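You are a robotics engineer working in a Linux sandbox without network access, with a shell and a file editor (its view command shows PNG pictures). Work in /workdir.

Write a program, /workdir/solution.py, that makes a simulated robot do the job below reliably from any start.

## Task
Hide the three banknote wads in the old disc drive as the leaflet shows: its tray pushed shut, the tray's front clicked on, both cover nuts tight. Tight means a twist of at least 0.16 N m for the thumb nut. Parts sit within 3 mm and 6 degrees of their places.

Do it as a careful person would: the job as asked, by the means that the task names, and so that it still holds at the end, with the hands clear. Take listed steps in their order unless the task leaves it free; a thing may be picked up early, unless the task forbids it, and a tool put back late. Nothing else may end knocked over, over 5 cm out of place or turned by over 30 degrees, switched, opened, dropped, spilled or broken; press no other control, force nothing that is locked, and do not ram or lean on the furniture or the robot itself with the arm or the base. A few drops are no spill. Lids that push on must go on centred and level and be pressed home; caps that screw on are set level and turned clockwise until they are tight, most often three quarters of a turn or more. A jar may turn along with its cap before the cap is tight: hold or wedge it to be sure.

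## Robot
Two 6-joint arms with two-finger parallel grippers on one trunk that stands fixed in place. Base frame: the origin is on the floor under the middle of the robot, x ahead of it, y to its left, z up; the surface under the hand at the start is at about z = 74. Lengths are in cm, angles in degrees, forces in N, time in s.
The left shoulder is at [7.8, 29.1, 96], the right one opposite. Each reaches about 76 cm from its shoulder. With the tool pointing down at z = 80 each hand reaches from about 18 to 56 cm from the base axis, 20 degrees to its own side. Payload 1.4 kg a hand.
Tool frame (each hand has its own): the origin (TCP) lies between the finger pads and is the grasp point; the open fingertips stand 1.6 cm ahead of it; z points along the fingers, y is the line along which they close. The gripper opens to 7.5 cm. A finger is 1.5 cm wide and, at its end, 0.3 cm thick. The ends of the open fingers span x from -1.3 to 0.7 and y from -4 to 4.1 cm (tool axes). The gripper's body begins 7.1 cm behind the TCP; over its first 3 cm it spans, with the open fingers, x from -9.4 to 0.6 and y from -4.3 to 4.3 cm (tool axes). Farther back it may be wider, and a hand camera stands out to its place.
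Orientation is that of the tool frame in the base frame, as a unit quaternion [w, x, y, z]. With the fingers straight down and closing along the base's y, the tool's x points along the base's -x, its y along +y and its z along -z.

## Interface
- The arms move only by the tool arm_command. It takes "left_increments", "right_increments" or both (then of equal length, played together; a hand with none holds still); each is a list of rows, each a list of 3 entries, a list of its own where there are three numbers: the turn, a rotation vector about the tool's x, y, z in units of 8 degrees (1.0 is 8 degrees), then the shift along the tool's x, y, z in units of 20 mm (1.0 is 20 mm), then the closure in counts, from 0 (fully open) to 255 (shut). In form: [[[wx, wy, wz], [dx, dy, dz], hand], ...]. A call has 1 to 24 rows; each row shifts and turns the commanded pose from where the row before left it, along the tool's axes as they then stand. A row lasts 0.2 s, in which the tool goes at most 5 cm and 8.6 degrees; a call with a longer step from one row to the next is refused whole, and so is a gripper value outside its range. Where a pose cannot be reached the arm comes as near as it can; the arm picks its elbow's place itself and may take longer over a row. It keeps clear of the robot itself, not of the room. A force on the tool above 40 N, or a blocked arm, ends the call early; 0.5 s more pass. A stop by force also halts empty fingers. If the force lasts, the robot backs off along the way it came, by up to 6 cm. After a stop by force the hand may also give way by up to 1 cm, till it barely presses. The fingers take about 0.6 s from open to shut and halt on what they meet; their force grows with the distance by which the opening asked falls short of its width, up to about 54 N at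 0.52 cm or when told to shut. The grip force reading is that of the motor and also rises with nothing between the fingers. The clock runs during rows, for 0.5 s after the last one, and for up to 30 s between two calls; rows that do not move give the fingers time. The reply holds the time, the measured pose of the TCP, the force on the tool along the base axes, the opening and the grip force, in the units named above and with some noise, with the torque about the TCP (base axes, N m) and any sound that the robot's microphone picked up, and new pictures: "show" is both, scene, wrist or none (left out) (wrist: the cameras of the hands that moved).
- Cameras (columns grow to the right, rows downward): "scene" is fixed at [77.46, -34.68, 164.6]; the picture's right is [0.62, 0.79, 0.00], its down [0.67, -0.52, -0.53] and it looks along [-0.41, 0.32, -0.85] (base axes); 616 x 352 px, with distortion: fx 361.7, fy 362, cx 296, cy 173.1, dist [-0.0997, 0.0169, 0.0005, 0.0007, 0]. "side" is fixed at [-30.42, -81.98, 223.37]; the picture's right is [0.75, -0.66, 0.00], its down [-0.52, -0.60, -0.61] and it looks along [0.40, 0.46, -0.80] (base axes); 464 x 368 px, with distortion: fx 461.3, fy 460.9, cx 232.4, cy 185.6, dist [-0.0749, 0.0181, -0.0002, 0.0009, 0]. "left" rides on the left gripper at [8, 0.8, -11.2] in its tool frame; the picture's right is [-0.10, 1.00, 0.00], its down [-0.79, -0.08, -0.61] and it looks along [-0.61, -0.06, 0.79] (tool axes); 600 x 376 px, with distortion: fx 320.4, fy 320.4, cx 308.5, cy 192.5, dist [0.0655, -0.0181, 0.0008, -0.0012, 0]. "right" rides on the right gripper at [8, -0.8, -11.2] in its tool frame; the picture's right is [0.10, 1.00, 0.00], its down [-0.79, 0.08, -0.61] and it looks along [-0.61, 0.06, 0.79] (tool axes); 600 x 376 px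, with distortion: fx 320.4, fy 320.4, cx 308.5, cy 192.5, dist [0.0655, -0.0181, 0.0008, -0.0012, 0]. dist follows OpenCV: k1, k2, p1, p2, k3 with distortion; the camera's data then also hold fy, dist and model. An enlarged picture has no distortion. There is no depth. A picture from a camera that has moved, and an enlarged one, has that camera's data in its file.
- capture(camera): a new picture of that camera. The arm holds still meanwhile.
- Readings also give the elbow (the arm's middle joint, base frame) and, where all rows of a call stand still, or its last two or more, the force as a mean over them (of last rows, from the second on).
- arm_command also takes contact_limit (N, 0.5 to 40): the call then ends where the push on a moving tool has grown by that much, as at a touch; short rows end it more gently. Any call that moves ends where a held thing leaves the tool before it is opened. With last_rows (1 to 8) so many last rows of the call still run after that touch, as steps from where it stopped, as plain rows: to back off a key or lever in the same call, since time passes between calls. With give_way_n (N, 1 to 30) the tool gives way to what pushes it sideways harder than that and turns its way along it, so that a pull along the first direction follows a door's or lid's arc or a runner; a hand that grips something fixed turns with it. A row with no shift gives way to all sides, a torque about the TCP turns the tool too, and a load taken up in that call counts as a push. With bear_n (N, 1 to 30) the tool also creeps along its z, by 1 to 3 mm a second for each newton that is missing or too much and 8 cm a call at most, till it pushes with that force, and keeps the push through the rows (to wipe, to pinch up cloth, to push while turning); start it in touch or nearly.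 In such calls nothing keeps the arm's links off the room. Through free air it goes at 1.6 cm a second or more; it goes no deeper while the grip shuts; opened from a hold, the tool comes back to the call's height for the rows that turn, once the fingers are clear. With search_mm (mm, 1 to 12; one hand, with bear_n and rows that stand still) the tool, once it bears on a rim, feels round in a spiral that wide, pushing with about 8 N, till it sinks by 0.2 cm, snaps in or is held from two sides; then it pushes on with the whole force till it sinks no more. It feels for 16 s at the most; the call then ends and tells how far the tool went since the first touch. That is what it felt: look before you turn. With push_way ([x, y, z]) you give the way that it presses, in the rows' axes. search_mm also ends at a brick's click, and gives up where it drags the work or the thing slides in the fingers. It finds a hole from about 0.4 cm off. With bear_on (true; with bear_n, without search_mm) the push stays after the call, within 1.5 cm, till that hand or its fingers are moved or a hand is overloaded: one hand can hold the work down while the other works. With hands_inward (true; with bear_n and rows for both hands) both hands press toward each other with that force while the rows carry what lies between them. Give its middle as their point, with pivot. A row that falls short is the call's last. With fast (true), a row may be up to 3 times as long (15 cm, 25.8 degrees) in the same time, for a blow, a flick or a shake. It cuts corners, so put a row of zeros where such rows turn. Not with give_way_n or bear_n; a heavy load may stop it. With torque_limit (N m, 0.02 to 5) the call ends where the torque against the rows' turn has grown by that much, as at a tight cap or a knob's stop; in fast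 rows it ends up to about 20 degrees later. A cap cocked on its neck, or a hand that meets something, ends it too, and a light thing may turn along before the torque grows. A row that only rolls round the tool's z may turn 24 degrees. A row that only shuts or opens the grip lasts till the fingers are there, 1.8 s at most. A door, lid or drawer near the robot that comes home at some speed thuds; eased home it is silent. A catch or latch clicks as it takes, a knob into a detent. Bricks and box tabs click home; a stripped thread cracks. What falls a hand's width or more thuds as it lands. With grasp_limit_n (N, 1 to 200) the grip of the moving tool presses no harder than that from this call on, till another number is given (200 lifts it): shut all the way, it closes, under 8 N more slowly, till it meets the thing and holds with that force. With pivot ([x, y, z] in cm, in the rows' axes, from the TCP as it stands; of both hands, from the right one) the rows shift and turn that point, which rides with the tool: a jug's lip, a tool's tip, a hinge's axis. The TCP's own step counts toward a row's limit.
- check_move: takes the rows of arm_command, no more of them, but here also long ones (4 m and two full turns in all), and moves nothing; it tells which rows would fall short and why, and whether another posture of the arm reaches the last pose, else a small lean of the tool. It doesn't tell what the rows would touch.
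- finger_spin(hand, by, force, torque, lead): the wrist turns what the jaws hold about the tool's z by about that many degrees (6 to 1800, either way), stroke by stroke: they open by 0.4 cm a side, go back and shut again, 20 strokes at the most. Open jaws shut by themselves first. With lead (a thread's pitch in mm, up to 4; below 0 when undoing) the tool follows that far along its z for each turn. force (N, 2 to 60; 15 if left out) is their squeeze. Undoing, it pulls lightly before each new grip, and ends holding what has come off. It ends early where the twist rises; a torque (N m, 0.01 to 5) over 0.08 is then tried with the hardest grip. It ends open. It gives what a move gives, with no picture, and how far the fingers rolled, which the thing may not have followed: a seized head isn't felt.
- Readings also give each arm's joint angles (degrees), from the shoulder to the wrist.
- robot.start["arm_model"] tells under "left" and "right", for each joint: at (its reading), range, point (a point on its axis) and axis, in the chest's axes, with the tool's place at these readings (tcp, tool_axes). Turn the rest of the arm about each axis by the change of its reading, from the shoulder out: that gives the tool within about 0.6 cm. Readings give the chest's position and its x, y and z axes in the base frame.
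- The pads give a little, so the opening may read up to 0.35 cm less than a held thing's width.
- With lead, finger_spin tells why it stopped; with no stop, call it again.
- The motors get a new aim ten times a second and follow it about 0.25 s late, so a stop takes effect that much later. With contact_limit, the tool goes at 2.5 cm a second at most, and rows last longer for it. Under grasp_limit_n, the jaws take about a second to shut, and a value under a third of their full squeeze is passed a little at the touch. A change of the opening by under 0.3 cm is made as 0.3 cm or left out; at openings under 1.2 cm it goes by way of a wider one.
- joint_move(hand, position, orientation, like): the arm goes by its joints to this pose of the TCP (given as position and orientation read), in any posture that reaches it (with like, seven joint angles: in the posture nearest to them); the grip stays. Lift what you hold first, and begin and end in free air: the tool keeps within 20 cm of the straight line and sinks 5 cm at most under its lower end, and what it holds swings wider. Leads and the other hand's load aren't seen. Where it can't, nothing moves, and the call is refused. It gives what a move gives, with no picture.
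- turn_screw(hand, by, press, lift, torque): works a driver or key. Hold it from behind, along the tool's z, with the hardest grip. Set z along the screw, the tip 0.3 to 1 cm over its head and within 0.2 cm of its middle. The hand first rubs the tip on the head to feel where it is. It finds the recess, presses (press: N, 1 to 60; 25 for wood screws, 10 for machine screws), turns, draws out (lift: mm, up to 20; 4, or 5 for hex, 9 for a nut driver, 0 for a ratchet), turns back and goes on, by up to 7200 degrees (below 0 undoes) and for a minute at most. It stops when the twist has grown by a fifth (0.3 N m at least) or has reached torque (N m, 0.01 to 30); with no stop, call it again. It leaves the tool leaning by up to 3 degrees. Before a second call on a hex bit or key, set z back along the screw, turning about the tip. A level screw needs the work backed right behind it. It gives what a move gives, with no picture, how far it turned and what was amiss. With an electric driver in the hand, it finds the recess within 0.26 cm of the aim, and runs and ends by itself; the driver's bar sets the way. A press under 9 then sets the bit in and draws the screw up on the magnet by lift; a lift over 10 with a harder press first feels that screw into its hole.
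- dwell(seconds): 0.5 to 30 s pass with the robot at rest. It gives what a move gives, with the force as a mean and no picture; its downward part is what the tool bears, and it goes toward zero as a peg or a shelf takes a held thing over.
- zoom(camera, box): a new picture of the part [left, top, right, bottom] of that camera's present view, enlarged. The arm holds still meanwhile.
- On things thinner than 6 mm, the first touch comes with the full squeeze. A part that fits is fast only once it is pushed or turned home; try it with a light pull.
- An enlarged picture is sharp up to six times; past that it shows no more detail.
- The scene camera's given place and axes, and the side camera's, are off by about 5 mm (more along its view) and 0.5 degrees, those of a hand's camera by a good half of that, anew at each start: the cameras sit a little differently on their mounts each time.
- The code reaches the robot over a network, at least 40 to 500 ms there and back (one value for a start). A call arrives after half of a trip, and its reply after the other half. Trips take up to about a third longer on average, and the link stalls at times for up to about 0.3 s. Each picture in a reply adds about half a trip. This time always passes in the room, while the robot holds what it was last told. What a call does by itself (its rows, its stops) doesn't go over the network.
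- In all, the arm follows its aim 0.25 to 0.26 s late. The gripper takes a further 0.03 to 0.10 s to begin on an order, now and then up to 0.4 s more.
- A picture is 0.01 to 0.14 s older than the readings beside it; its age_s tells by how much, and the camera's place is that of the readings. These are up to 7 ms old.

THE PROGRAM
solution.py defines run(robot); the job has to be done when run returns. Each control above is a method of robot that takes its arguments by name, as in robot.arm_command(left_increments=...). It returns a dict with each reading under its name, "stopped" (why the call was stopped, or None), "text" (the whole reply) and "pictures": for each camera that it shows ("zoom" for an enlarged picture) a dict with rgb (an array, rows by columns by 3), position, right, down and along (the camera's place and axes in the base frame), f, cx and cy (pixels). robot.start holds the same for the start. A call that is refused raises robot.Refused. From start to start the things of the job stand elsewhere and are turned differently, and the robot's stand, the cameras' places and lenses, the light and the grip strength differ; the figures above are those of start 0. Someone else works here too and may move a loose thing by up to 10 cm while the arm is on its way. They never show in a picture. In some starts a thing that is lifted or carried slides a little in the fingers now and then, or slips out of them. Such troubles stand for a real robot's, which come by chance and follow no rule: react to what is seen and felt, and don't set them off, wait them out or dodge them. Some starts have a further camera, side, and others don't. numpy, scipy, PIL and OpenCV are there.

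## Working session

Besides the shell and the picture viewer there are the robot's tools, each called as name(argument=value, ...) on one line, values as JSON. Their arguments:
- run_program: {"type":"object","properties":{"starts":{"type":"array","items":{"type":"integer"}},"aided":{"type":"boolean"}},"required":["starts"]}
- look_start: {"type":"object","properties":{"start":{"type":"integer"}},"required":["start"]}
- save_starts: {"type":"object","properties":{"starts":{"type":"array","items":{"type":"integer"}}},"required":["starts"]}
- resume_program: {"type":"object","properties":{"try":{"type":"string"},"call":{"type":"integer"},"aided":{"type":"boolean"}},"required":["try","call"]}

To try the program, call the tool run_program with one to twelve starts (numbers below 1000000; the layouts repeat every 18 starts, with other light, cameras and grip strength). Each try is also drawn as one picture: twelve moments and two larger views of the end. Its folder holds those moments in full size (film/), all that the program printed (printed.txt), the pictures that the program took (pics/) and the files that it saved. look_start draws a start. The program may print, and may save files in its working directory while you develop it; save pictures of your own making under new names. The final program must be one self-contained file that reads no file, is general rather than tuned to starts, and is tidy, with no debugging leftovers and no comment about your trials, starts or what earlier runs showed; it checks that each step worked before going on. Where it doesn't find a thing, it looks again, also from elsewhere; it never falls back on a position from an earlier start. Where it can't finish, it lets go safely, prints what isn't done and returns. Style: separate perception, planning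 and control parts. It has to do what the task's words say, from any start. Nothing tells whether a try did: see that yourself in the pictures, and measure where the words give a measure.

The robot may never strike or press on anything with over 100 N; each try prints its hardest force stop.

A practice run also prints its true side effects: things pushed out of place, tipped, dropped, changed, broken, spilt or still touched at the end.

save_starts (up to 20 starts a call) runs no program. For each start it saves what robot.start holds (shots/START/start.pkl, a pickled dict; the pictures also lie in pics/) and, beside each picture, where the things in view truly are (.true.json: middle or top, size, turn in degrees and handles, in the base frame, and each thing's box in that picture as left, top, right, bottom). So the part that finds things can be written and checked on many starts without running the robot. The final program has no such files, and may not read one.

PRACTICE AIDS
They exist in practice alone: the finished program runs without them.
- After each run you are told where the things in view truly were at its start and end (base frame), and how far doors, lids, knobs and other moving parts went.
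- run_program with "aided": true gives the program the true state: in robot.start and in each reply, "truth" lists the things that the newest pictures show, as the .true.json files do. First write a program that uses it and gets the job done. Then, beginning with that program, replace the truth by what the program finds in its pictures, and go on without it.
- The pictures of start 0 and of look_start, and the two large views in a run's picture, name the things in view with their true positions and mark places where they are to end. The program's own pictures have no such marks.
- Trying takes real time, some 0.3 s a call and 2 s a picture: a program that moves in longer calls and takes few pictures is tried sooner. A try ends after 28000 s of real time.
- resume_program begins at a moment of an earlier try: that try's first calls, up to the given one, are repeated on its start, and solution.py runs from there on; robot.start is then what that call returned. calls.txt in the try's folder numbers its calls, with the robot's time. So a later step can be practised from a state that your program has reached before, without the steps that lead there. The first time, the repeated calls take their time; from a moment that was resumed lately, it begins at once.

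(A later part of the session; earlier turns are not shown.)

```bash
cd /workdir && diff -ru old/src_ctx16a src
```

```text
diff -ru old/src_ctx16a/c_models.py src/c_models.py
--- old/src_ctx16a/c_models.py	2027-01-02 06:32:43.937393724 +0000
+++ src/c_models.py	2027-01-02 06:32:43.966094823 +0000
@@ -56,9 +56,11 @@
                *(((-0.6, 0.45), (a * 4.12, a * 7.15), (-0.76, 0.76), BLACK) for a in SIDES),
                ((0.6, 0.61), (-6, 6), (-0.11, 0.11), BRIGHT)],
               [(-0.1, a * 3.0, 0.27, z, HOLE) for a in SIDES for z in ((-0.405, -0.4), (0.76, 0.765))])
-NUT = Shape(cylinders=[(0, 0, 0.62, (0, 0.4), BRASS), (0, 0, 1.16, (0.4, 1.39), BRASS), (0, 0, 0.33, (1.46, 1.47), BLACK)])
+NUT = Shape(cylinders=[(0, 0, 0.62, (0, 0.4), BRASS), (0, 0, 1.16, (0.4, 1.39), BRASS),
+                       (0, 0, 0.35, (-0.01, 0), BLACK), (0, 0, 0.33, (1.46, 1.47), BLACK)])
 UPRIGHT, UPSIDE_DOWN = pose((0, 0, 0.76)), pose((0, 0, 0.76), turn(y=180))
 FACE_UP, FACE_DOWN = pose((0, 0, 0.6), turn(y=-90)), pose((0, 0, 0.6), turn(y=90))
+ON_COLLAR, ON_RIM, ON_HEAD = np.eye(4), pose((-0.9, 0, 1.16), turn(y=90)), pose((0, 0, 1.47), turn(y=180))
 GROUND = Shape([((-300, 300), (-300, 300), (-1.0, -0.9), BLUE)])
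 
 # A finger in tool axes, with y counted outward from its pad: its outline seen from the hand's camera, and
diff -ru old/src_ctx16a/f_find.py src/f_find.py
--- old/src_ctx16a/f_find.py	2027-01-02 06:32:43.937560794 +0000
+++ src/f_find.py	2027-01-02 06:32:43.966780182 +0000
@@ -53,8 +53,8 @@
 
     def lying_spread(self, place, shift, lift, tilt, yaw):
         """The covariance, along the part's axes, of a part that lies on a level surface."""
-        A = adjoint(pose(R=place[:3, :3].T))
-        return A @ spread((shift, shift, lift), (tilt, tilt, yaw if self.symmetry else 0.1)) @ A.T
+        A, looks_round = adjoint(pose(R=place[:3, :3].T)), not self.symmetry and abs(place[2, 2]) > 0.7
+        return A @ spread((shift, shift, lift), (tilt, tilt, 0.1 if looks_round else yaw)) @ A.T
 
     def held_spread(self, slide):
         """The covariance, along the part's axes, of a part that may have slid so far between the pads."""
@@ -205,7 +205,7 @@
         places = np.c_[places, scene.surface(places, part)]
         places = places[(places[:, 2] < highest) & (places[:, 0] < BOARD_X[1] - 1)]
         yaws = np.arange(0, min(180, part.symmetry + 1), 9 if part.radius < 6 else 6)
-        for yaw, rest in itertools.product(yaws, part.rests[:3]) if len(places) else ():
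+        for yaw, rest in itertools.product(yaws, part.rests) if len(places) else ():
             body = Body(part.shape, flat_pose(*seen_at, yaw) @ rest)
             edges = body.edges(small, [body, Body(GROUND)]).thinned(50)
             scores = small.scan([edges], (places - seen_at) @ view.camera[:3, :3])
@@ -244,6 +244,14 @@
                 key=lambda body: body.evidence) for rest in part.rests for yaw in (0, 180)]
 
 
+def check_way_up(view, nut, scene):
+    """Notes that a nut lies otherwise than was thought, if this close view clearly shows so."""
+    fits = sorted(fit_any_way_up(view, nut, scene, nut.pose), key=lambda body: -body.evidence)
+    as_thought = next(body for body in fits if nut.rest_at(body.pose) is nut.rest_at(nut.pose))
+    if fits[0].match > 0.6 and fits[0].evidence > as_thought.evidence + 2.5:
+        nut.pose, nut.doubt = fits[0].pose, fits[0].doubt + nut.lying_spread(fits[0].pose, 0.1, 0.05, 0.2, 1.5)
+
+
 def fit_lengthwise(view, part, scene, place):
     """The best fit of a long part that may lie some way off this pose along its length."""
     level = part.levelled(place)
@@ -273,7 +281,7 @@
                 and scene.clearance(apply(body.pose, np.vstack([part.shape.points, inside])), part) > -0.45)
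 
     inside, fits = (part.shape.corners + part.shape.corners.mean(0) * 9) / 10, []
-    for place, rest in itertools.product(candidates(view, part, scene, centre, reach, highest), part.rests[:3]):
+    for place, rest in itertools.product(candidates(view, part, scene, centre, reach, highest), part.rests):
         level = fit_part(view, part, scene, place @ rest)
         leaning = fit_part(view, part, scene, let_down(view, part, scene, place @ rest), 12) if highest > 1 else level
         fits.append(leaning if leaning.match > level.match + 0.06 else level)
@@ -282,7 +290,7 @@
             continue
         if part.shape is FRONT:
             body = fit_lengthwise(view, part, scene, body.pose)
-        if part.symmetry > 180:
+        if part.symmetry != 180:
             body = max([body, *fit_any_way_up(view, part, scene, body.pose)], key=lambda fit: fit.evidence)
         if part.shape in (THICK_WAD, SLIM_WAD) and numerals_side(view, body) < 0:
             body = fit_part(view, part, scene, body.pose @ flat_pose(0, 0, 0, 180))
diff -ru old/src_ctx16a/g_plan.py src/g_plan.py
--- old/src_ctx16a/g_plan.py	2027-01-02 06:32:43.937583784 +0000
+++ src/g_plan.py	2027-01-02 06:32:43.967239972 +0000
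@@ -6,7 +6,7 @@
 COMFORT = np.array([10, 10, 35, 8, 10, 12, 8])
 PITCHES, COVER_PITCHES = np.arange(-10, 51, 5), np.arange(-20, 46, 5)
 BLINDING_PITCH = 35  # beyond this lean, a held cover hides the drive from the hand's camera
-FIRST_TURN, TIGHT = -48, 0.16
+FIRST_TURN, TIGHT, TIPPING_PITCH = -48, 0.16, 38
 
 
 def front_holds(rest, places):
@@ -21,6 +21,7 @@
         return [(flat_pose(0, 0, height, yaw), widths[yaw // 90 % len(widths)]) for yaw in range(0, 360, step)]
 
     on_stand = (pose((0, 0, STAND_HEIGHT)),)
+    nut_rests = (ON_COLLAR, ON_HEAD, *(flat_pose(0, 0, 0, yaw) @ ON_RIM for yaw in range(0, 180, 30)))
     on_handle = [(flat_pose(0, y, 1.6, yaw), 1.82) for y in (0, -2.6, 2.6) for yaw in (90, 270)]
     return [*(Part("thick wad", THICK_WAD, pose((0, y, 0.22)), holds(0.2, (5.08, 6.48)), 15, [(0, 0, 2.2), (0, 0, 0.85)])
               for y in POCKETS),
@@ -31,7 +32,7 @@
             Part("tray front", FRONT, flat_pose(0, -10.66, 3.4, -90), front_holds(UPRIGHT, (0,)), 25,
                  [(0, -0.4, 2.3), (0, -0.25, 0.8), (0, 0, 0.75)], (UPRIGHT, FACE_UP, FACE_DOWN, UPSIDE_DOWN), 360),
             Part("cover", COVER, pose((0, 0.15, 2.96)), on_handle, 50, [(-6, 0, 3.2), (0, 0, 3.0), (0, 0, 1.5)], symmetry=360),
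-            *(Part("thumb nut", NUT, pose((x, y, 4.38)), holds(0.35, (2.3,), 30), 60, [(0, 0, 2.2), (0, 0, 1.25)], symmetry=0)
+            *(Part("thumb nut", NUT, pose((x, y, 4.38)), holds(0.35, (2.3,), 30), 60, [(0, 0, 2.2), (0, 0, 1.25)], nut_rests, 0)
               for x, y in STUDS)]
 
 
@@ -218,6 +219,39 @@
                 and all(strain(grasp.arm, place @ grasp.tool @ pose((0, 0, -10))) < 4 for grasp in grasps)
                 and self.scene.clearance(np.vstack([first, second])) > 1.9)
 
+    def tipping_grasps(self, rest):
+        """Grasps on a nut on its head or rim that lean as far one way at first as the other way once it is tipped."""
+        return [Grasp(arm, inverse(rest) @ flat_pose(0, 0, 0.15 if rest is ON_HEAD else 0.5, heading), 2.3, pitch)
+                for arm in self.arms for heading, pitch in ((0, -TIPPING_PITCH), (180, TIPPING_PITCH))]
+
+    def tip_over(self, nut):
+        """How to tip a nut from its head to its rim, or on to its collar; if it lies too awkwardly, how to move it.
+
+        Returns its pose turned to suit the grasp, the grasp, the pose to let it go in and the one it then rocks to.
+        """
+        def onward(rest):
+            if rest is ON_COLLAR:
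+                return self.costs(self.grasps_on(nut), floors).min(1)
+            grasps = self.tipping_grasps(rest)
+            return [min((cost for cost, grasp in zip(costs, grasps)
+                         if cost < 20 and grasp.is_free(self.scene, nut, place, grasp.wide)), default=np.inf)
+                    for place, costs in zip(floors @ rest, self.costs(grasps, floors @ rest))]
+
+        floors, options = np.array(self.bare_places(nut, range(0, 360, 30))), []
+        rest, following = (ON_HEAD, ON_RIM) if nut.rest_at(nut.pose) is ON_HEAD else (ON_RIM, ON_COLLAR)
+        tipped = pose(R=turn(y=-2 * TIPPING_PITCH)) @ rest
+        tipped = raised(tipped, -apply(tipped, NUT.points)[:, 2].min())
+        tipped = shifted(tipped, (following - tipped)[:3] @ (0, 0, 0.9, 1) * (1, 1, 0))
+        plain = self.grasps([(grasp.frame, grasp.width) for grasp in self.tipping_grasps(rest)[:2]])
+        for grasps, end, after, extra in ((self.tipping_grasps(rest), tipped, following, 0), (plain, rest, rest, 10)):
+            later = onward(after)
+            for spin in range(0, 360 if rest is ON_HEAD else 1, 30):
+                start = nut.pose @ flat_pose(0, 0, 0, spin)
+                cost, grasp, place = self.leg(nut, grasps, start, floors @ end, onward=later)
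+                if grasp is not None:
+                    options.append((cost + extra, start, grasp, place, place @ inverse(end) @ after))
+        return min(options, key=lambda option: option[0])[1:] if options else None
+
     def stroke(self, nut):
         """A grasp on a nut that stands on its stud, the heading to start from and how far to turn in one go."""
         grasps, headings = self.grasps(nut.holds[:1]), np.arange(180, -181, -10)
diff -ru old/src_ctx16a/i_job.py src/i_job.py
--- old/src_ctx16a/i_job.py	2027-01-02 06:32:43.937509354 +0000
+++ src/i_job.py	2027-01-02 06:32:43.967585162 +0000
@@ -159,6 +159,8 @@
         view = self.look(arm)
         if not part.seen:
             part.missed = not find([view], part, self.scene, part.pose[:2, 3], 12, 5.5)
+        elif part.shape is NUT:
+            check_way_up(view, part, self.scene)
         return part.seen
 
     def recover(self, part):
@@ -261,8 +263,8 @@
         arm.open(opening)
         arm.glide(raised(tool, 3), 0.5)
 
-    def set_down(self, part, place):
-        """Lays a held part on the board."""
+    def set_down(self, part, place, rocks_to=None):
+        """Lays a held part on the board, where it may rock to another pose."""
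         arm = part.holder
         if place is None:
             raise Unfinished(f"there is no place to lay the {part.name} down")
@@ -271,11 +273,13 @@
         arm.settle(raised(place, 0.8) @ inverse(part.pose), 0.15, part.radius, 3)
         arm.lower(raised(place, -0.15 - 0.4 * part.slid) @ inverse(part.pose), 0, 0.5)
         self.release(part, place)
+        if rocks_to is not None:
+            part.pose, part.doubt = rocks_to, part.lying_spread(rocks_to, 0.4, 0.05, 0.2, 5)
         self.spot(arm, part)
 
     def fetch(self, part):
         """Gets a part into a hand that can put it in, with stops to change the grasp. Returns its goal."""
-        for _ in range(8):
+        for _ in range(12):
             if part.holder:
                 goal = self.planner.goal_in_hand(part)
                 if goal is not None:
@@ -285,8 +289,10 @@
                 self.recover(part)
             if part.is_on_stud():
                 raise Mishap("the nut is on its stud already")
-            if part.shape is FRONT and not self.is_upright(part):
-                self.turn_over(part)
+            if part.shape is FRONT and not part.inspected:
+                self.inspect(part)
+            if part.rest_at(part.pose) is not part.rests[0]:
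+                (self.turn_over if part.shape is FRONT else self.tip_over)(part)
                 continue
             grasp, place, final = self.planner.transfer(part)
             if grasp is None:
@@ -392,11 +398,6 @@
         front.pose, front.seen, front.inspected = best.pose, True, True
         front.doubt = front.lying_spread(front.pose, 0.25, 0.05, 0.2, 1.5)
 
-    def is_upright(self, front):
-        if not front.inspected:
-            self.inspect(front)
-        return front.rest_at(front.pose) is UPRIGHT
-
     def turn_over(self, front):
         """Picks the lying front up and passes it to the other hand, which holds it a quarter turn further round."""
         give, take, place = self.planner.turn_over(front)
@@ -462,6 +463,15 @@
 
     # The nuts
 
+    def tip_over(self, nut):
+        """Brings a nut that has fallen over a quarter turn nearer to standing on its collar."""
+        plan = self.planner.tip_over(nut)
+        if plan is None:
+            raise Unfinished("the hands cannot stand the nut up")
+        nut.pose, grasp, place, rocks_to = plan
+        if self.pick(nut, grasp):
+            self.set_down(nut, place, rocks_to)
+
     def try_thread(self, nut, place):
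         """Sets the held nut on its stud and turns it a little. Returns False if it is sure to be free of the thread."""
         arm, grip = nut.holder, inverse(nut.pose)
```

```bash
cd /workdir && cat src/f_find.py
```

```text
class Part:
    """A loose part: what it looks like, how it is held and put in, and what is known of where it is.

    holds: frames in the part, each at the fingertips' lowest point with y along their closing, and the width there.
    approach: the offsets from the goal by which it is brought in. rests: the ways it can lie on a level surface.
    The last look either has seen it, or shows that it is gone, or can't tell. A missed part has to be searched for;
    it has stayed if it is then found where it was.
    """

    def __init__(self, name, shape, goal, holds, squeeze, approach, rests=(np.eye(4),), symmetry=180):
        self.name, self.shape, self.goal, self.rests, self.symmetry = name, shape, goal, rests, symmetry
        self.holds, self.squeeze, self.approach = holds, squeeze, np.array(approach, float)
        self.radius = np.linalg.norm(shape.points[:, :2], axis=1).max()
        self.pose = self.origin = self.doubt = self.grasp = self.tone = self.last_view = None
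        self.seen = self.gone = self.missed = self.stayed = self.inspected = self.slid = False

    @property
    def holder(self):
        return self.grasp and self.grasp.arm

    def rest_at(self, place):
        """The way of lying that comes nearest to this pose."""
        return max(self.rests, key=lambda rest: rest[2, :3] @ place[2, :3])

    def levelled(self, place):
        """This pose without its lean."""
        rest = self.rest_at(place)
        return flat_pose(*place[:3, 3], yaw_of(place @ inverse(rest))) @ pose(R=rest[:3, :3])

    def trade(self, other):
        """Swaps what is known of this part and of one that looks like it."""
        for name in ("pose", "doubt", "tone"):
            mine = getattr(self, name)
            setattr(self, name, getattr(other, name))
            setattr(other, name, mine)

    def body(self, slack=None):
        return Body(self.shape, self.pose, None if slack is None else self.doubt + slack, self.holder is not None)

    def stand(self):
        """The room taken by the rails that the part lies on at first."""
        (x0, y0, _), (x1, y1, _) = self.shape.corners[[0, -1]]
        return Body(Shape([((x0, x1), (y0, y1), (-STAND_HEIGHT, -0.05), WOOD)]), self.origin)

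    def is_unsure(self):
        """Whether it has slid in the hand and is too slender for the hand's camera to tell just how."""
        return self.slid and self.shape is FRONT

    def is_on_stud(self):
        """Whether it is a nut that stands too near its stud's axis to be beside the stud."""
        return self.shape is NUT and self.holder is None and np.hypot(*(self.pose - self.goal)[:2, 3]) < 1.3

    def lying_spread(self, place, shift, lift, tilt, yaw):
        """The covariance, along the part's axes, of a part that lies on a level surface."""
        A, looks_round = adjoint(pose(R=place[:3, :3].T)), not self.symmetry and abs(place[2, 2]) > 0.7
        return A @ spread((shift, shift, lift), (tilt, tilt, 0.1 if looks_round else yaw)) @ A.T

    def held_spread(self, slide):
        """The covariance, along the part's axes, of a part that may have slid so far between the pads."""
        A = adjoint(inverse(self.pose) @ pose(PAD_MIDDLE))
        return A @ spread(np.array([1, 0.3, 1]) * slide, np.array([3, 12, 3]) * slide) @ A.T

    def goals(self, yaw=0.0):
        """The poses that count as its goal: any turn of a round part, else the one nearest to this yaw."""
        if not self.symmetry:
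            return [self.goal @ flat_pose(0, 0, 0, angle) for angle in range(0, 360, 30)]
        flip = self.shape is CARD and abs(wrap(yaw - yaw_of(self.goal))) > 90
        return [self.goal @ flat_pose(0, 0, 0, 180 * flip)]


class Scene:
    """The board, the drive with its tray, the loose parts and the stands that some of them lay on."""

    def __init__(self, parts):
        self.parts, self.tray_out, self.stands = parts, TRAY_TRAVEL, []

    def fixed(self):
        tray = pose((0, -self.tray_out, 0))
        return [Body(BOARD), Body(DRIVE), Body(TRAY, tray), Body(TRAY_BED, tray)]

    def lying(self, but=None):
        return [part for part in self.parts if part is not but and part.pose is not None and part.holder is None]

    def solids(self, but=None):
        return self.fixed() + [part.body() for part in self.lying(but)]

    def near(self, points, margin, but):
        """The solids that come within margin of the box round these points."""
        low, high = points.min(0) - margin, points.max(0) + margin
        outlines = ((body, body.corners()[:, :len(low)]) for body in self.solids(but) + self.stands)
        return [body for body, outline in outlines if (outline.min(0) < high).all() and (outline.max(0) > low).all()]

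    def settled(self, part, place):
        """The pose in which a part comes to lie if it is let down from this level one: it may lean on things."""
        box = apply(pose(R=flat_pose(0, 0, 0, -yaw_of(place))[:3, :3] @ place[:3, :3]), part.shape.corners)
        spots = apply(flat_pose(*place[:3, 3], yaw_of(place)), grid(*(steps(r - 0.3, 0.25) for r in box.max(0)[:2]), [0]))
        eye = place[:3, 3] - UP * 2000
        rays = unit(spots - eye)
        underside = eye[2] + rays[:, 2] * part.shape.cast(apply(inverse(place), eye), rays @ place[:3, :3])[0]
        lifts = np.c_[spots[:, :2] - place[:2, 3], self.surface(spots[:, :2], part) - underside]
        planes = ConvexHull(np.vstack([lifts[np.isfinite(underside)], -50 * UP])).equations
        *normal, offset = min(planes[planes[:, 2] > 0.05], key=lambda plane: -plane[3] / plane[2])
        tilt = np.degrees(np.cross(UP, normal)) * (normal[2] < 0.999)
        return pose(place[:3, 3] - UP * offset / normal[2], turn(*tilt) @ place[:3, :3])

    def clearance(self, points, but=None):
        """Least distance, up to 2 cm, from these points to the table, anything on it, the leaflet or the wall."""
        x, y, z = points.T
        room = min(z.min() + BOARD_THICKNESS, (BOARD_X[1] + 2.5 + 0.5 * z - x).min(), BOARD_Y[1] + 9 - y.max())
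        return min(2.0, room, *(body.shape.distance(apply(inverse(body.pose), points)).min()
                                for body in self.near(points, 2, but)))

    def surface(self, places, but=None):
        """Height of what lies uppermost at each of these places (x, y)."""
        heights, eye = np.full(len(places), -BOARD_THICKNESS), np.r_[np.mean(places, axis=0), 2000]
        rays = unit(np.c_[places, np.zeros(len(places))] - eye)
        for body in self.near(places, 0.5, but):
            back = inverse(body.pose)
            depth = body.shape.cast(apply(back, eye), rays @ back[:3, :3].T)[0]
            heights = np.maximum(heights, eye[2] + depth * rays[:, 2])
        return heights


def locate_board(picture, scene):
    """The world's pose in the robot's base frame, from a fixed camera, and how well it matches."""
    camera, height = camera_pose(picture), TABLE_TOP + BOARD_THICKNESS
    view = View(picture, inverse(pose((47, 0, height))) @ camera)
    A = adjoint(inverse(view.carrier))
    doubt = A @ spread((25, 25, 0.1), (0.05, 0.05, 15)) @ A.T + spread(0.6, 0.5)
    match = register(view, scene.solids(), doubt, 24, steps(15, 3), heights=(0,), tries=5)
    world, eye = camera @ inverse(view.carrier), camera[:3, 3]
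    middle = eye + (world[:3, 3] - eye) * (height - eye[2]) / (world[2, 3] - eye[2])
    return flat_pose(*middle, yaw_of(world)), match


def tone(view, body, others):
    """A body's colour, as logarithms of red and blue over green less those of the board.

    It is None where most of the body is hidden or would look like what lies behind it, as black does on shaded steel.
    """
    pixels = view.pixels(apply(view.to_camera(body), body.shape.corners))
    pixels = grid(*np.linspace(pixels.min(0), pixels.max(0), 36).T)
    rays = unit(np.c_[(pixels - view.centre) / view.focal, np.ones(len(pixels))])
    (depth, paint), (other_depth, other_paint) = view.cast([body], rays), view.cast(others, rays)
    within = view.shows(pixels) & np.isfinite(depth)
    alike = (abs(paint - other_paint).sum(1) < 30) | ((other_paint == STEEL).all(1) & (body.shape is FRONT))
    own = within & (depth < other_depth) & ~alike
    places = grid(np.arange(*BOARD_X, 1.3)[1:-1], np.arange(*BOARD_Y, 1.3)[1:-1], [0])
    board, bare = view.colours(Body(BOARD), places, [*others, body])
    if own.sum() < max(30, 0.35 * within.sum()) or bare.sum() < 20:
        return None
    colour = np.log((np.median(view.sample(pixels[None])[0][own], axis=0) + 1) / (np.median(board[bare], axis=0) + 1))
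    return colour[[0, 2]] - colour[1]


def yellowness(colour):
    return colour[0] + 0.4 * colour[1]


def looks_like(part, colour):
    """Tells the black front from a shadow on the blue board, and a wad from one of the other colour."""
    if colour is None:
        return False
    if part.shape is FRONT:
        return colour[0] - colour[1] > 0.2
    if part.shape in (THICK_WAD, SLIM_WAD):
        return colour[1] < -0.25 and (part.tone is None or abs(yellowness(colour) - yellowness(part.tone)) < 0.12)
    return True


def sort_wads(first, second, slim):
    """Makes the yellowest of the three wads the slim one, and the thick one nearer to the tray the first."""
    yellowest = max((first, second, slim), key=lambda wad: yellowness(wad.tone))
    if yellowest is not slim:
        yellowest.trade(slim)
        for wad in (yellowest, slim):
            wad.pose = flat_pose(*wad.pose[:2, 3], 0, yaw_of(wad.pose)) @ wad.rests[0]
            wad.doubt = wad.doubt + wad.lying_spread(wad.pose, 0.2, 0.1, 0.2, 1)
    if first.pose[1, 3] > second.pose[1, 3]:
        first.trade(second)


def numerals_side(view, body):
    """Above zero if a wad's dark numerals lie on its -x side, as in the leaflet."""
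    (near, near_seen), (far, far_seen) = (
        view.colours(body, grid(side * np.arange(1.3, 2.3, 0.1), steps(1.9, 0.1), body.shape.high[-1:, 2]), [body])
        for side in SIDES)
    seen = near_seen & far_seen
    return np.log(far[seen, 0].mean() / near[seen, 0].mean()) if seen.sum() > 100 else 0.0


def candidates(view, part, scene, centre, reach, highest):
    """Likely places of a part within reach of centre, from a coarse scan of the view."""
    found, tile = [], 14.0
    for middle in centre + grid(*(steps(max(0.0, r - tile / 2), tile) for r in np.broadcast_to(reach, 2))):
        local = apply(inverse(view.camera), np.c_[middle + grid(steps(5, 2.5), steps(5, 2.5)), np.zeros(25)])
        shown = (local[:, 2] > 3) & view.shows(view.pixels(local))
        if shown.sum() < 2:
            continue
        seen_at, distance = apply(view.camera, local[shown]).mean(0), np.linalg.norm(local[shown], axis=1).mean()
        small = view.reduced(int(np.ceil(min(part.radius, 6) * view.focal[0] / distance / 45)))
        step = 2.5 * distance / small.focal[0]
        places = middle + grid(steps(tile / 2, step), steps(tile / 2, step))
        places = np.c_[places, scene.surface(places, part)]
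        places = places[(places[:, 2] < highest) & (places[:, 0] < BOARD_X[1] - 1)]
        yaws = np.arange(0, min(180, part.symmetry + 1), 9 if part.radius < 6 else 6)
        for yaw, rest in itertools.product(yaws, part.rests) if len(places) else ():
            body = Body(part.shape, flat_pose(*seen_at, yaw) @ rest)
            edges = body.edges(small, [body, Body(GROUND)]).thinned(50)
            scores = small.scan([edges], (places - seen_at) @ view.camera[:3, :3])
            found += [(scores[k], flat_pose(*places[k], yaw)) for k in peaks(scores, places, 2, part.radius)]
    if not found:
        return []
    apart = np.array([np.r_[place[:2, 3], part.radius / 2 * np.cos(np.radians(2 * yaw_of(place) + (0, 90)))]
                      for _, place in found])
    return [found[k][1] for k in peaks([score for score, _ in found], apart, 6, 0.5 * part.radius)]


def fit_part(view, part, scene, place, tilt=0.2):
    """Fits a part that lies near this pose, with the camera held fixed."""
    tilt += min(8.0, tilt_of(place @ inverse(part.rest_at(place))))
    on_stand = part.rests[0][2, 3] > -part.shape.corners[:, 2].min()
    body = Body(part.shape, place, part.lying_spread(place, 1.0, 0.03 + 0.2 * on_stand + tilt / 12, tilt, 8))
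    track(view, [body], FIXED, (7, 5, 3, 2, 1.5), scene.solids(part))
    return body


def let_down(view, part, scene, place):
    """Where a part comes to lie that shows in the view as it would at this level pose."""
    eye, sights = view.camera[:3, 3], apply(place, part.shape.corners) - view.camera[:3, 3]
    for _ in range(3):
        corners = apply(scene.settled(part, place), part.shape.corners)
        seen = eye + sights * (corners[:, 2:] - eye[2]) / sights[:, 2:]
        before, after = ((points - points.mean(0)) @ (1, 1j, 0) for points in (corners, seen))
        place = pose(seen.mean(0), turn(z=np.angle(np.vdot(before, after), deg=True))) @ shifted(place, -corners.mean(0))
    return scene.settled(part, place)


def fit_any_way_up(view, part, scene, place):
    """The best fit of a part near this pose in each of the ways it can lie."""
    asides, floor = (-0.5, 0, 0.5) if len(part.rests) > 1 else (0,), place @ inverse(part.rest_at(place))
    return [max((fit_part(view, part, scene, floor @ flat_pose(aside, 0, 0, yaw) @ rest) for aside in asides),
                key=lambda body: body.evidence) for rest in part.rests for yaw in (0, 180)]


def check_way_up(view, nut, scene):
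    """Notes that a nut lies otherwise than was thought, if this close view clearly shows so."""
    fits = sorted(fit_any_way_up(view, nut, scene, nut.pose), key=lambda body: -body.evidence)
    as_thought = next(body for body in fits if nut.rest_at(body.pose) is nut.rest_at(nut.pose))
    if fits[0].match > 0.6 and fits[0].evidence > as_thought.evidence + 2.5:
        nut.pose, nut.doubt = fits[0].pose, fits[0].doubt + nut.lying_spread(fits[0].pose, 0.1, 0.05, 0.2, 1.5)


def fit_lengthwise(view, part, scene, place):
    """The best fit of a long part that may lie some way off this pose along its length."""
    level = part.levelled(place)
    return max((fit_part(view, part, scene, scene.settled(part, level @ pose((0, along, 0)))) for along in steps(7, 0.7)),
               key=lambda body: body.evidence)


def is_seen_through(view, body, solids):
    """Whether the view shows edges that the body would hide if it were truly there."""
    hidden, found = 0.0, 0.0
    for solid in solids:
        edges = solid.edges(view, solids)
        local = apply(view.to_camera(solid), edges.points)
        behind = view.cast([body], unit(local))[0] < np.linalg.norm(local, axis=1) - 0.02
        hidden += edges.in_picture(view)[2][behind].sum()
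        found += edges.search(view, 1.5)[2][behind].sum()
    return found > 0.55 * hidden + 2


def search(view, part, scene, centre, reach, highest=0.1):
    """The best fit of a part within reach of centre, on a surface no higher than highest, or None."""
    def plausible(body):
        if view.share_shown(body) < (0.45 if part.radius > 7 else 0.8):
            return False
        solids = scene.solids(part)
        return (looks_like(part, tone(view, body, solids)) and not is_seen_through(view, body, solids)
                and scene.clearance(apply(body.pose, np.vstack([part.shape.points, inside])), part) > -0.45)

    inside, fits = (part.shape.corners + part.shape.corners.mean(0) * 9) / 10, []
    for place, rest in itertools.product(candidates(view, part, scene, centre, reach, highest), part.rests):
        level = fit_part(view, part, scene, place @ rest)
        leaning = fit_part(view, part, scene, let_down(view, part, scene, place @ rest), 12) if highest > 1 else level
        fits.append(leaning if leaning.match > level.match + 0.06 else level)
    for body in sorted(fits, key=lambda fit: -fit.evidence):
        if body.match < 0.4 or not plausible(body):
            continue
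        if part.shape is FRONT:
            body = fit_lengthwise(view, part, scene, body.pose)
        if part.symmetry != 180:
            body = max([body, *fit_any_way_up(view, part, scene, body.pose)], key=lambda fit: fit.evidence)
        if part.shape in (THICK_WAD, SLIM_WAD) and numerals_side(view, body) < 0:
            body = fit_part(view, part, scene, body.pose @ flat_pose(0, 0, 0, 180))
        if body.match > (0.5 if part.shape is FRONT else 0.6):
            return body
    return None


class Eye:
    """A hand's camera. Each look tells where the hand and the parts in view truly are."""

    BOARD_SLACK = spread((0.1, 0.1, 0.02), (0.05, 0.05, 0.4))

    def __init__(self, arm, other, scene, picture):
        self.arm, self.other, self.scene = arm, other, scene
        self.mount = find_mount(picture, inverse(arm.read_pose) @ camera_pose(picture), arm.opening)[0]
        self.view, self.match = None, 0.0

    def look(self, picture):
        """Takes in a picture. Returns False if it shows the scene otherwise than expected."""
        arm = self.arm
        expected, doubt = arm.filter.expect(arm.joints, arm.lean)
        self.view = view = View(picture, expected, self.mount)
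        view.hide_gripper(arm.opening)
        view.hide_other_hand(self.other.tool, self.other.opening)
        fixed = self.scene.fixed()
        fixed[0].spread = self.BOARD_SLACK
        parts = {part: part.body(part.held_spread(0.03) if part.holder else part.lying_spread(part.pose, 0.05, 0.02, 0.1, 0.4))
                 for part in self.scene.parts if part.pose is not None and part.holder in (None, arm) and not part.missed}
        held = [body for body in parts.values() if body.held]
        resting = fixed + [body for body in parts.values() if not body.held and view.share_shown(body) > 0]
        for part, body in parts.items():
            if body.held:
                self._find_in_hand(part, body, resting)
        self.match = self._place_camera(resting, held, doubt)
        in_shade = any(body.shape is COVER for body in held)
        placed = self.match >= (0.3 if in_shade else 0.4)
        if placed:
            arm.filter.learn(view.carrier, view.doubt)
        else:
            view.carrier = expected
        track(view, held, FIXED, others=resting)
        for part, body in parts.items():
            if placed or body.held:
                self._note(part, body)
        may_be_hidden = any(part.missed and part.radius > 9 for part in self.scene.parts)
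        return placed or may_be_hidden or sum(body.seen for body in resting) < 50

    def _find_in_hand(self, part, body, resting):
        """Looks further afield for a held part, unless it looks just as it did in the last view."""
        def fit(place, slide, reaches=(7, 5, 3, 2, 1.5)):
            trial = Body(part.shape, place, part.doubt + part.held_spread(slide), held=True)
            track(self.view, [trial], FIXED, reaches, resting)
            return trial

        def shift(trial):
            return abs(trial.corners() - part.body().corners()).max()

        def merit(trial):
            return trial.match - 0.12 * shift(trial)

        earlier, part.last_view = part.last_view, self.view
        if earlier is not None and self.view.likeness(earlier, body) > 0.8:
            return
        staying, about = fit(part.pose, 0.06, (3, 2, 1.5)), pose(PAD_MIDDLE)
        slides = [about @ pose((x, 0, z), turn(y=angle)) @ inverse(about)
                  for x, z, angle in grid((-0.5, 0, 0.5), (0, 0.5), (-12, 0, 12))]
        best = max((fit(slide @ part.pose, 0.4) for slide in slides), key=merit)
        if merit(best) > max(0.42, merit(staying) + 0.1):
            body.pose, body.spread = best.pose, part.doubt + part.held_spread(0.3)
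            part.slid |= shift(best) > 0.45
        else:
            body.pose, body.spread = staying.pose, part.doubt + part.held_spread(0.06)

    def _place_camera(self, resting, held, doubt):
        """Fits the camera to what rests on the table. A held part is blanked out, so that its edges can't mislead."""
        view, usable = self.view, self.view.usable.copy()
        for body in held:
            view.hide(apply(view.to_camera(body), body.shape.points), 2.5)
        sigma = np.sqrt(np.diag(doubt))
        reach = 2.5 * (sigma[:3].max() + np.radians(sigma[3:].max()) * max(0.0, view.carrier[2, 3]))
        expected, places, wide = view.carrier, [body.pose for body in resting], reach > 2.5
        if reach >= 0.6 or track(view, resting, doubt) <= 0.55:
            view.carrier = expected
            for body, place in zip(resting, places):
                body.pose = place
            register(view, resting, doubt, np.clip(reach, 1.2, 7), steps(2.5 * sigma[3:].max() - 2, 3) if wide else (0,),
                     heights=(-2, 0, 2) if wide else (-0.5, 0.5), coarse=2 if wide else 1, tries=5 if wide else 3)
        view.usable = usable
        return overall_match(resting)

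    def _note(self, part, body):
        part.seen = body.match > 0.45 and body.seen > 1.5 * part.radius
        part.gone = body.match < 0.2 and body.seen > 18
        if part.seen:
            part.pose, part.doubt = body.pose, body.doubt


def find(views, part, scene, centre, reach, highest=0.1, wary=True):
    """Searches these views for a part and notes its best fit. Returns whether there is one.

    Any dark gap looks a little like the black front, so a wary search asks for more evidence of it.
    """
    fits = [(search(view, part, scene, np.array(centre, float), reach, highest), view) for view in views]
    fits = [(body, view) for body, view in fits if body is not None and body.evidence > 20 * (wary and part.shape is FRONT)]
    if fits:
        body, view = max(fits, key=lambda fit: fit[0].evidence)
        part.stayed = part.missed and np.linalg.norm((body.pose - part.pose)[:3, 3]) < 0.4
        part.pose, part.doubt = body.pose, body.doubt + part.lying_spread(body.pose, 0.25, 0.05, 0.2, 1.5)
        part.seen, part.gone, part.missed, part.inspected = True, False, False, False
        part.tone = tone(view, body, scene.solids(part)) if part.tone is None else part.tone
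        if part.is_on_stud():
            part.pose, part.doubt = raised(part.goal, THREAD_LENGTH / 2), spread((0.05, 0.05, 0.3), 0.3)
    return bool(fits)


def find_in_air(view, part, scene, place):
    """Where a view shows a part that the other hand holds out at about this place."""
    fits = [Body(part.shape, moved(place, np.r_[aside, 0, 0, 0, 0, 0]), spread(0.35, 2)) for aside in (-0.4, 0, 0.4)]
    for body in fits:
        track(view, [body], FIXED, (10, 7, 5, 3, 2), scene.solids(), [view.carrier, place])
    best = max(fits, key=lambda body: body.evidence)
    return best.pose if best.match > 0.5 else place


def find_tray(view, scene):
    """How far the tray stands out of the drive, and how well it matches there."""
    board, drive, tray, bed = scene.fixed()
    shifts = np.outer(scene.tray_out - np.arange(0, TRAY_TRAVEL + 0.1, 0.1), (0, 1, 0))
    scores = view.scan([body.edges(view, [board, drive, tray, bed]) for body in (tray, bed)], shifts @ view.camera[:3, :3])
    tray.pose = bed.pose = shifted(tray.pose, shifts[scores.argmax()])
    tray.spread = bed.spread = spread((0.03, 0.5, 0.03), 0.1)
    match = track(view, [tray, bed], FIXED, others=[board, drive])
    return -np.average([tray.pose[1, 3], bed.pose[1, 3]], weights=[1 / tray.doubt[1, 1], 1 / bed.doubt[1, 1]]), match
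```

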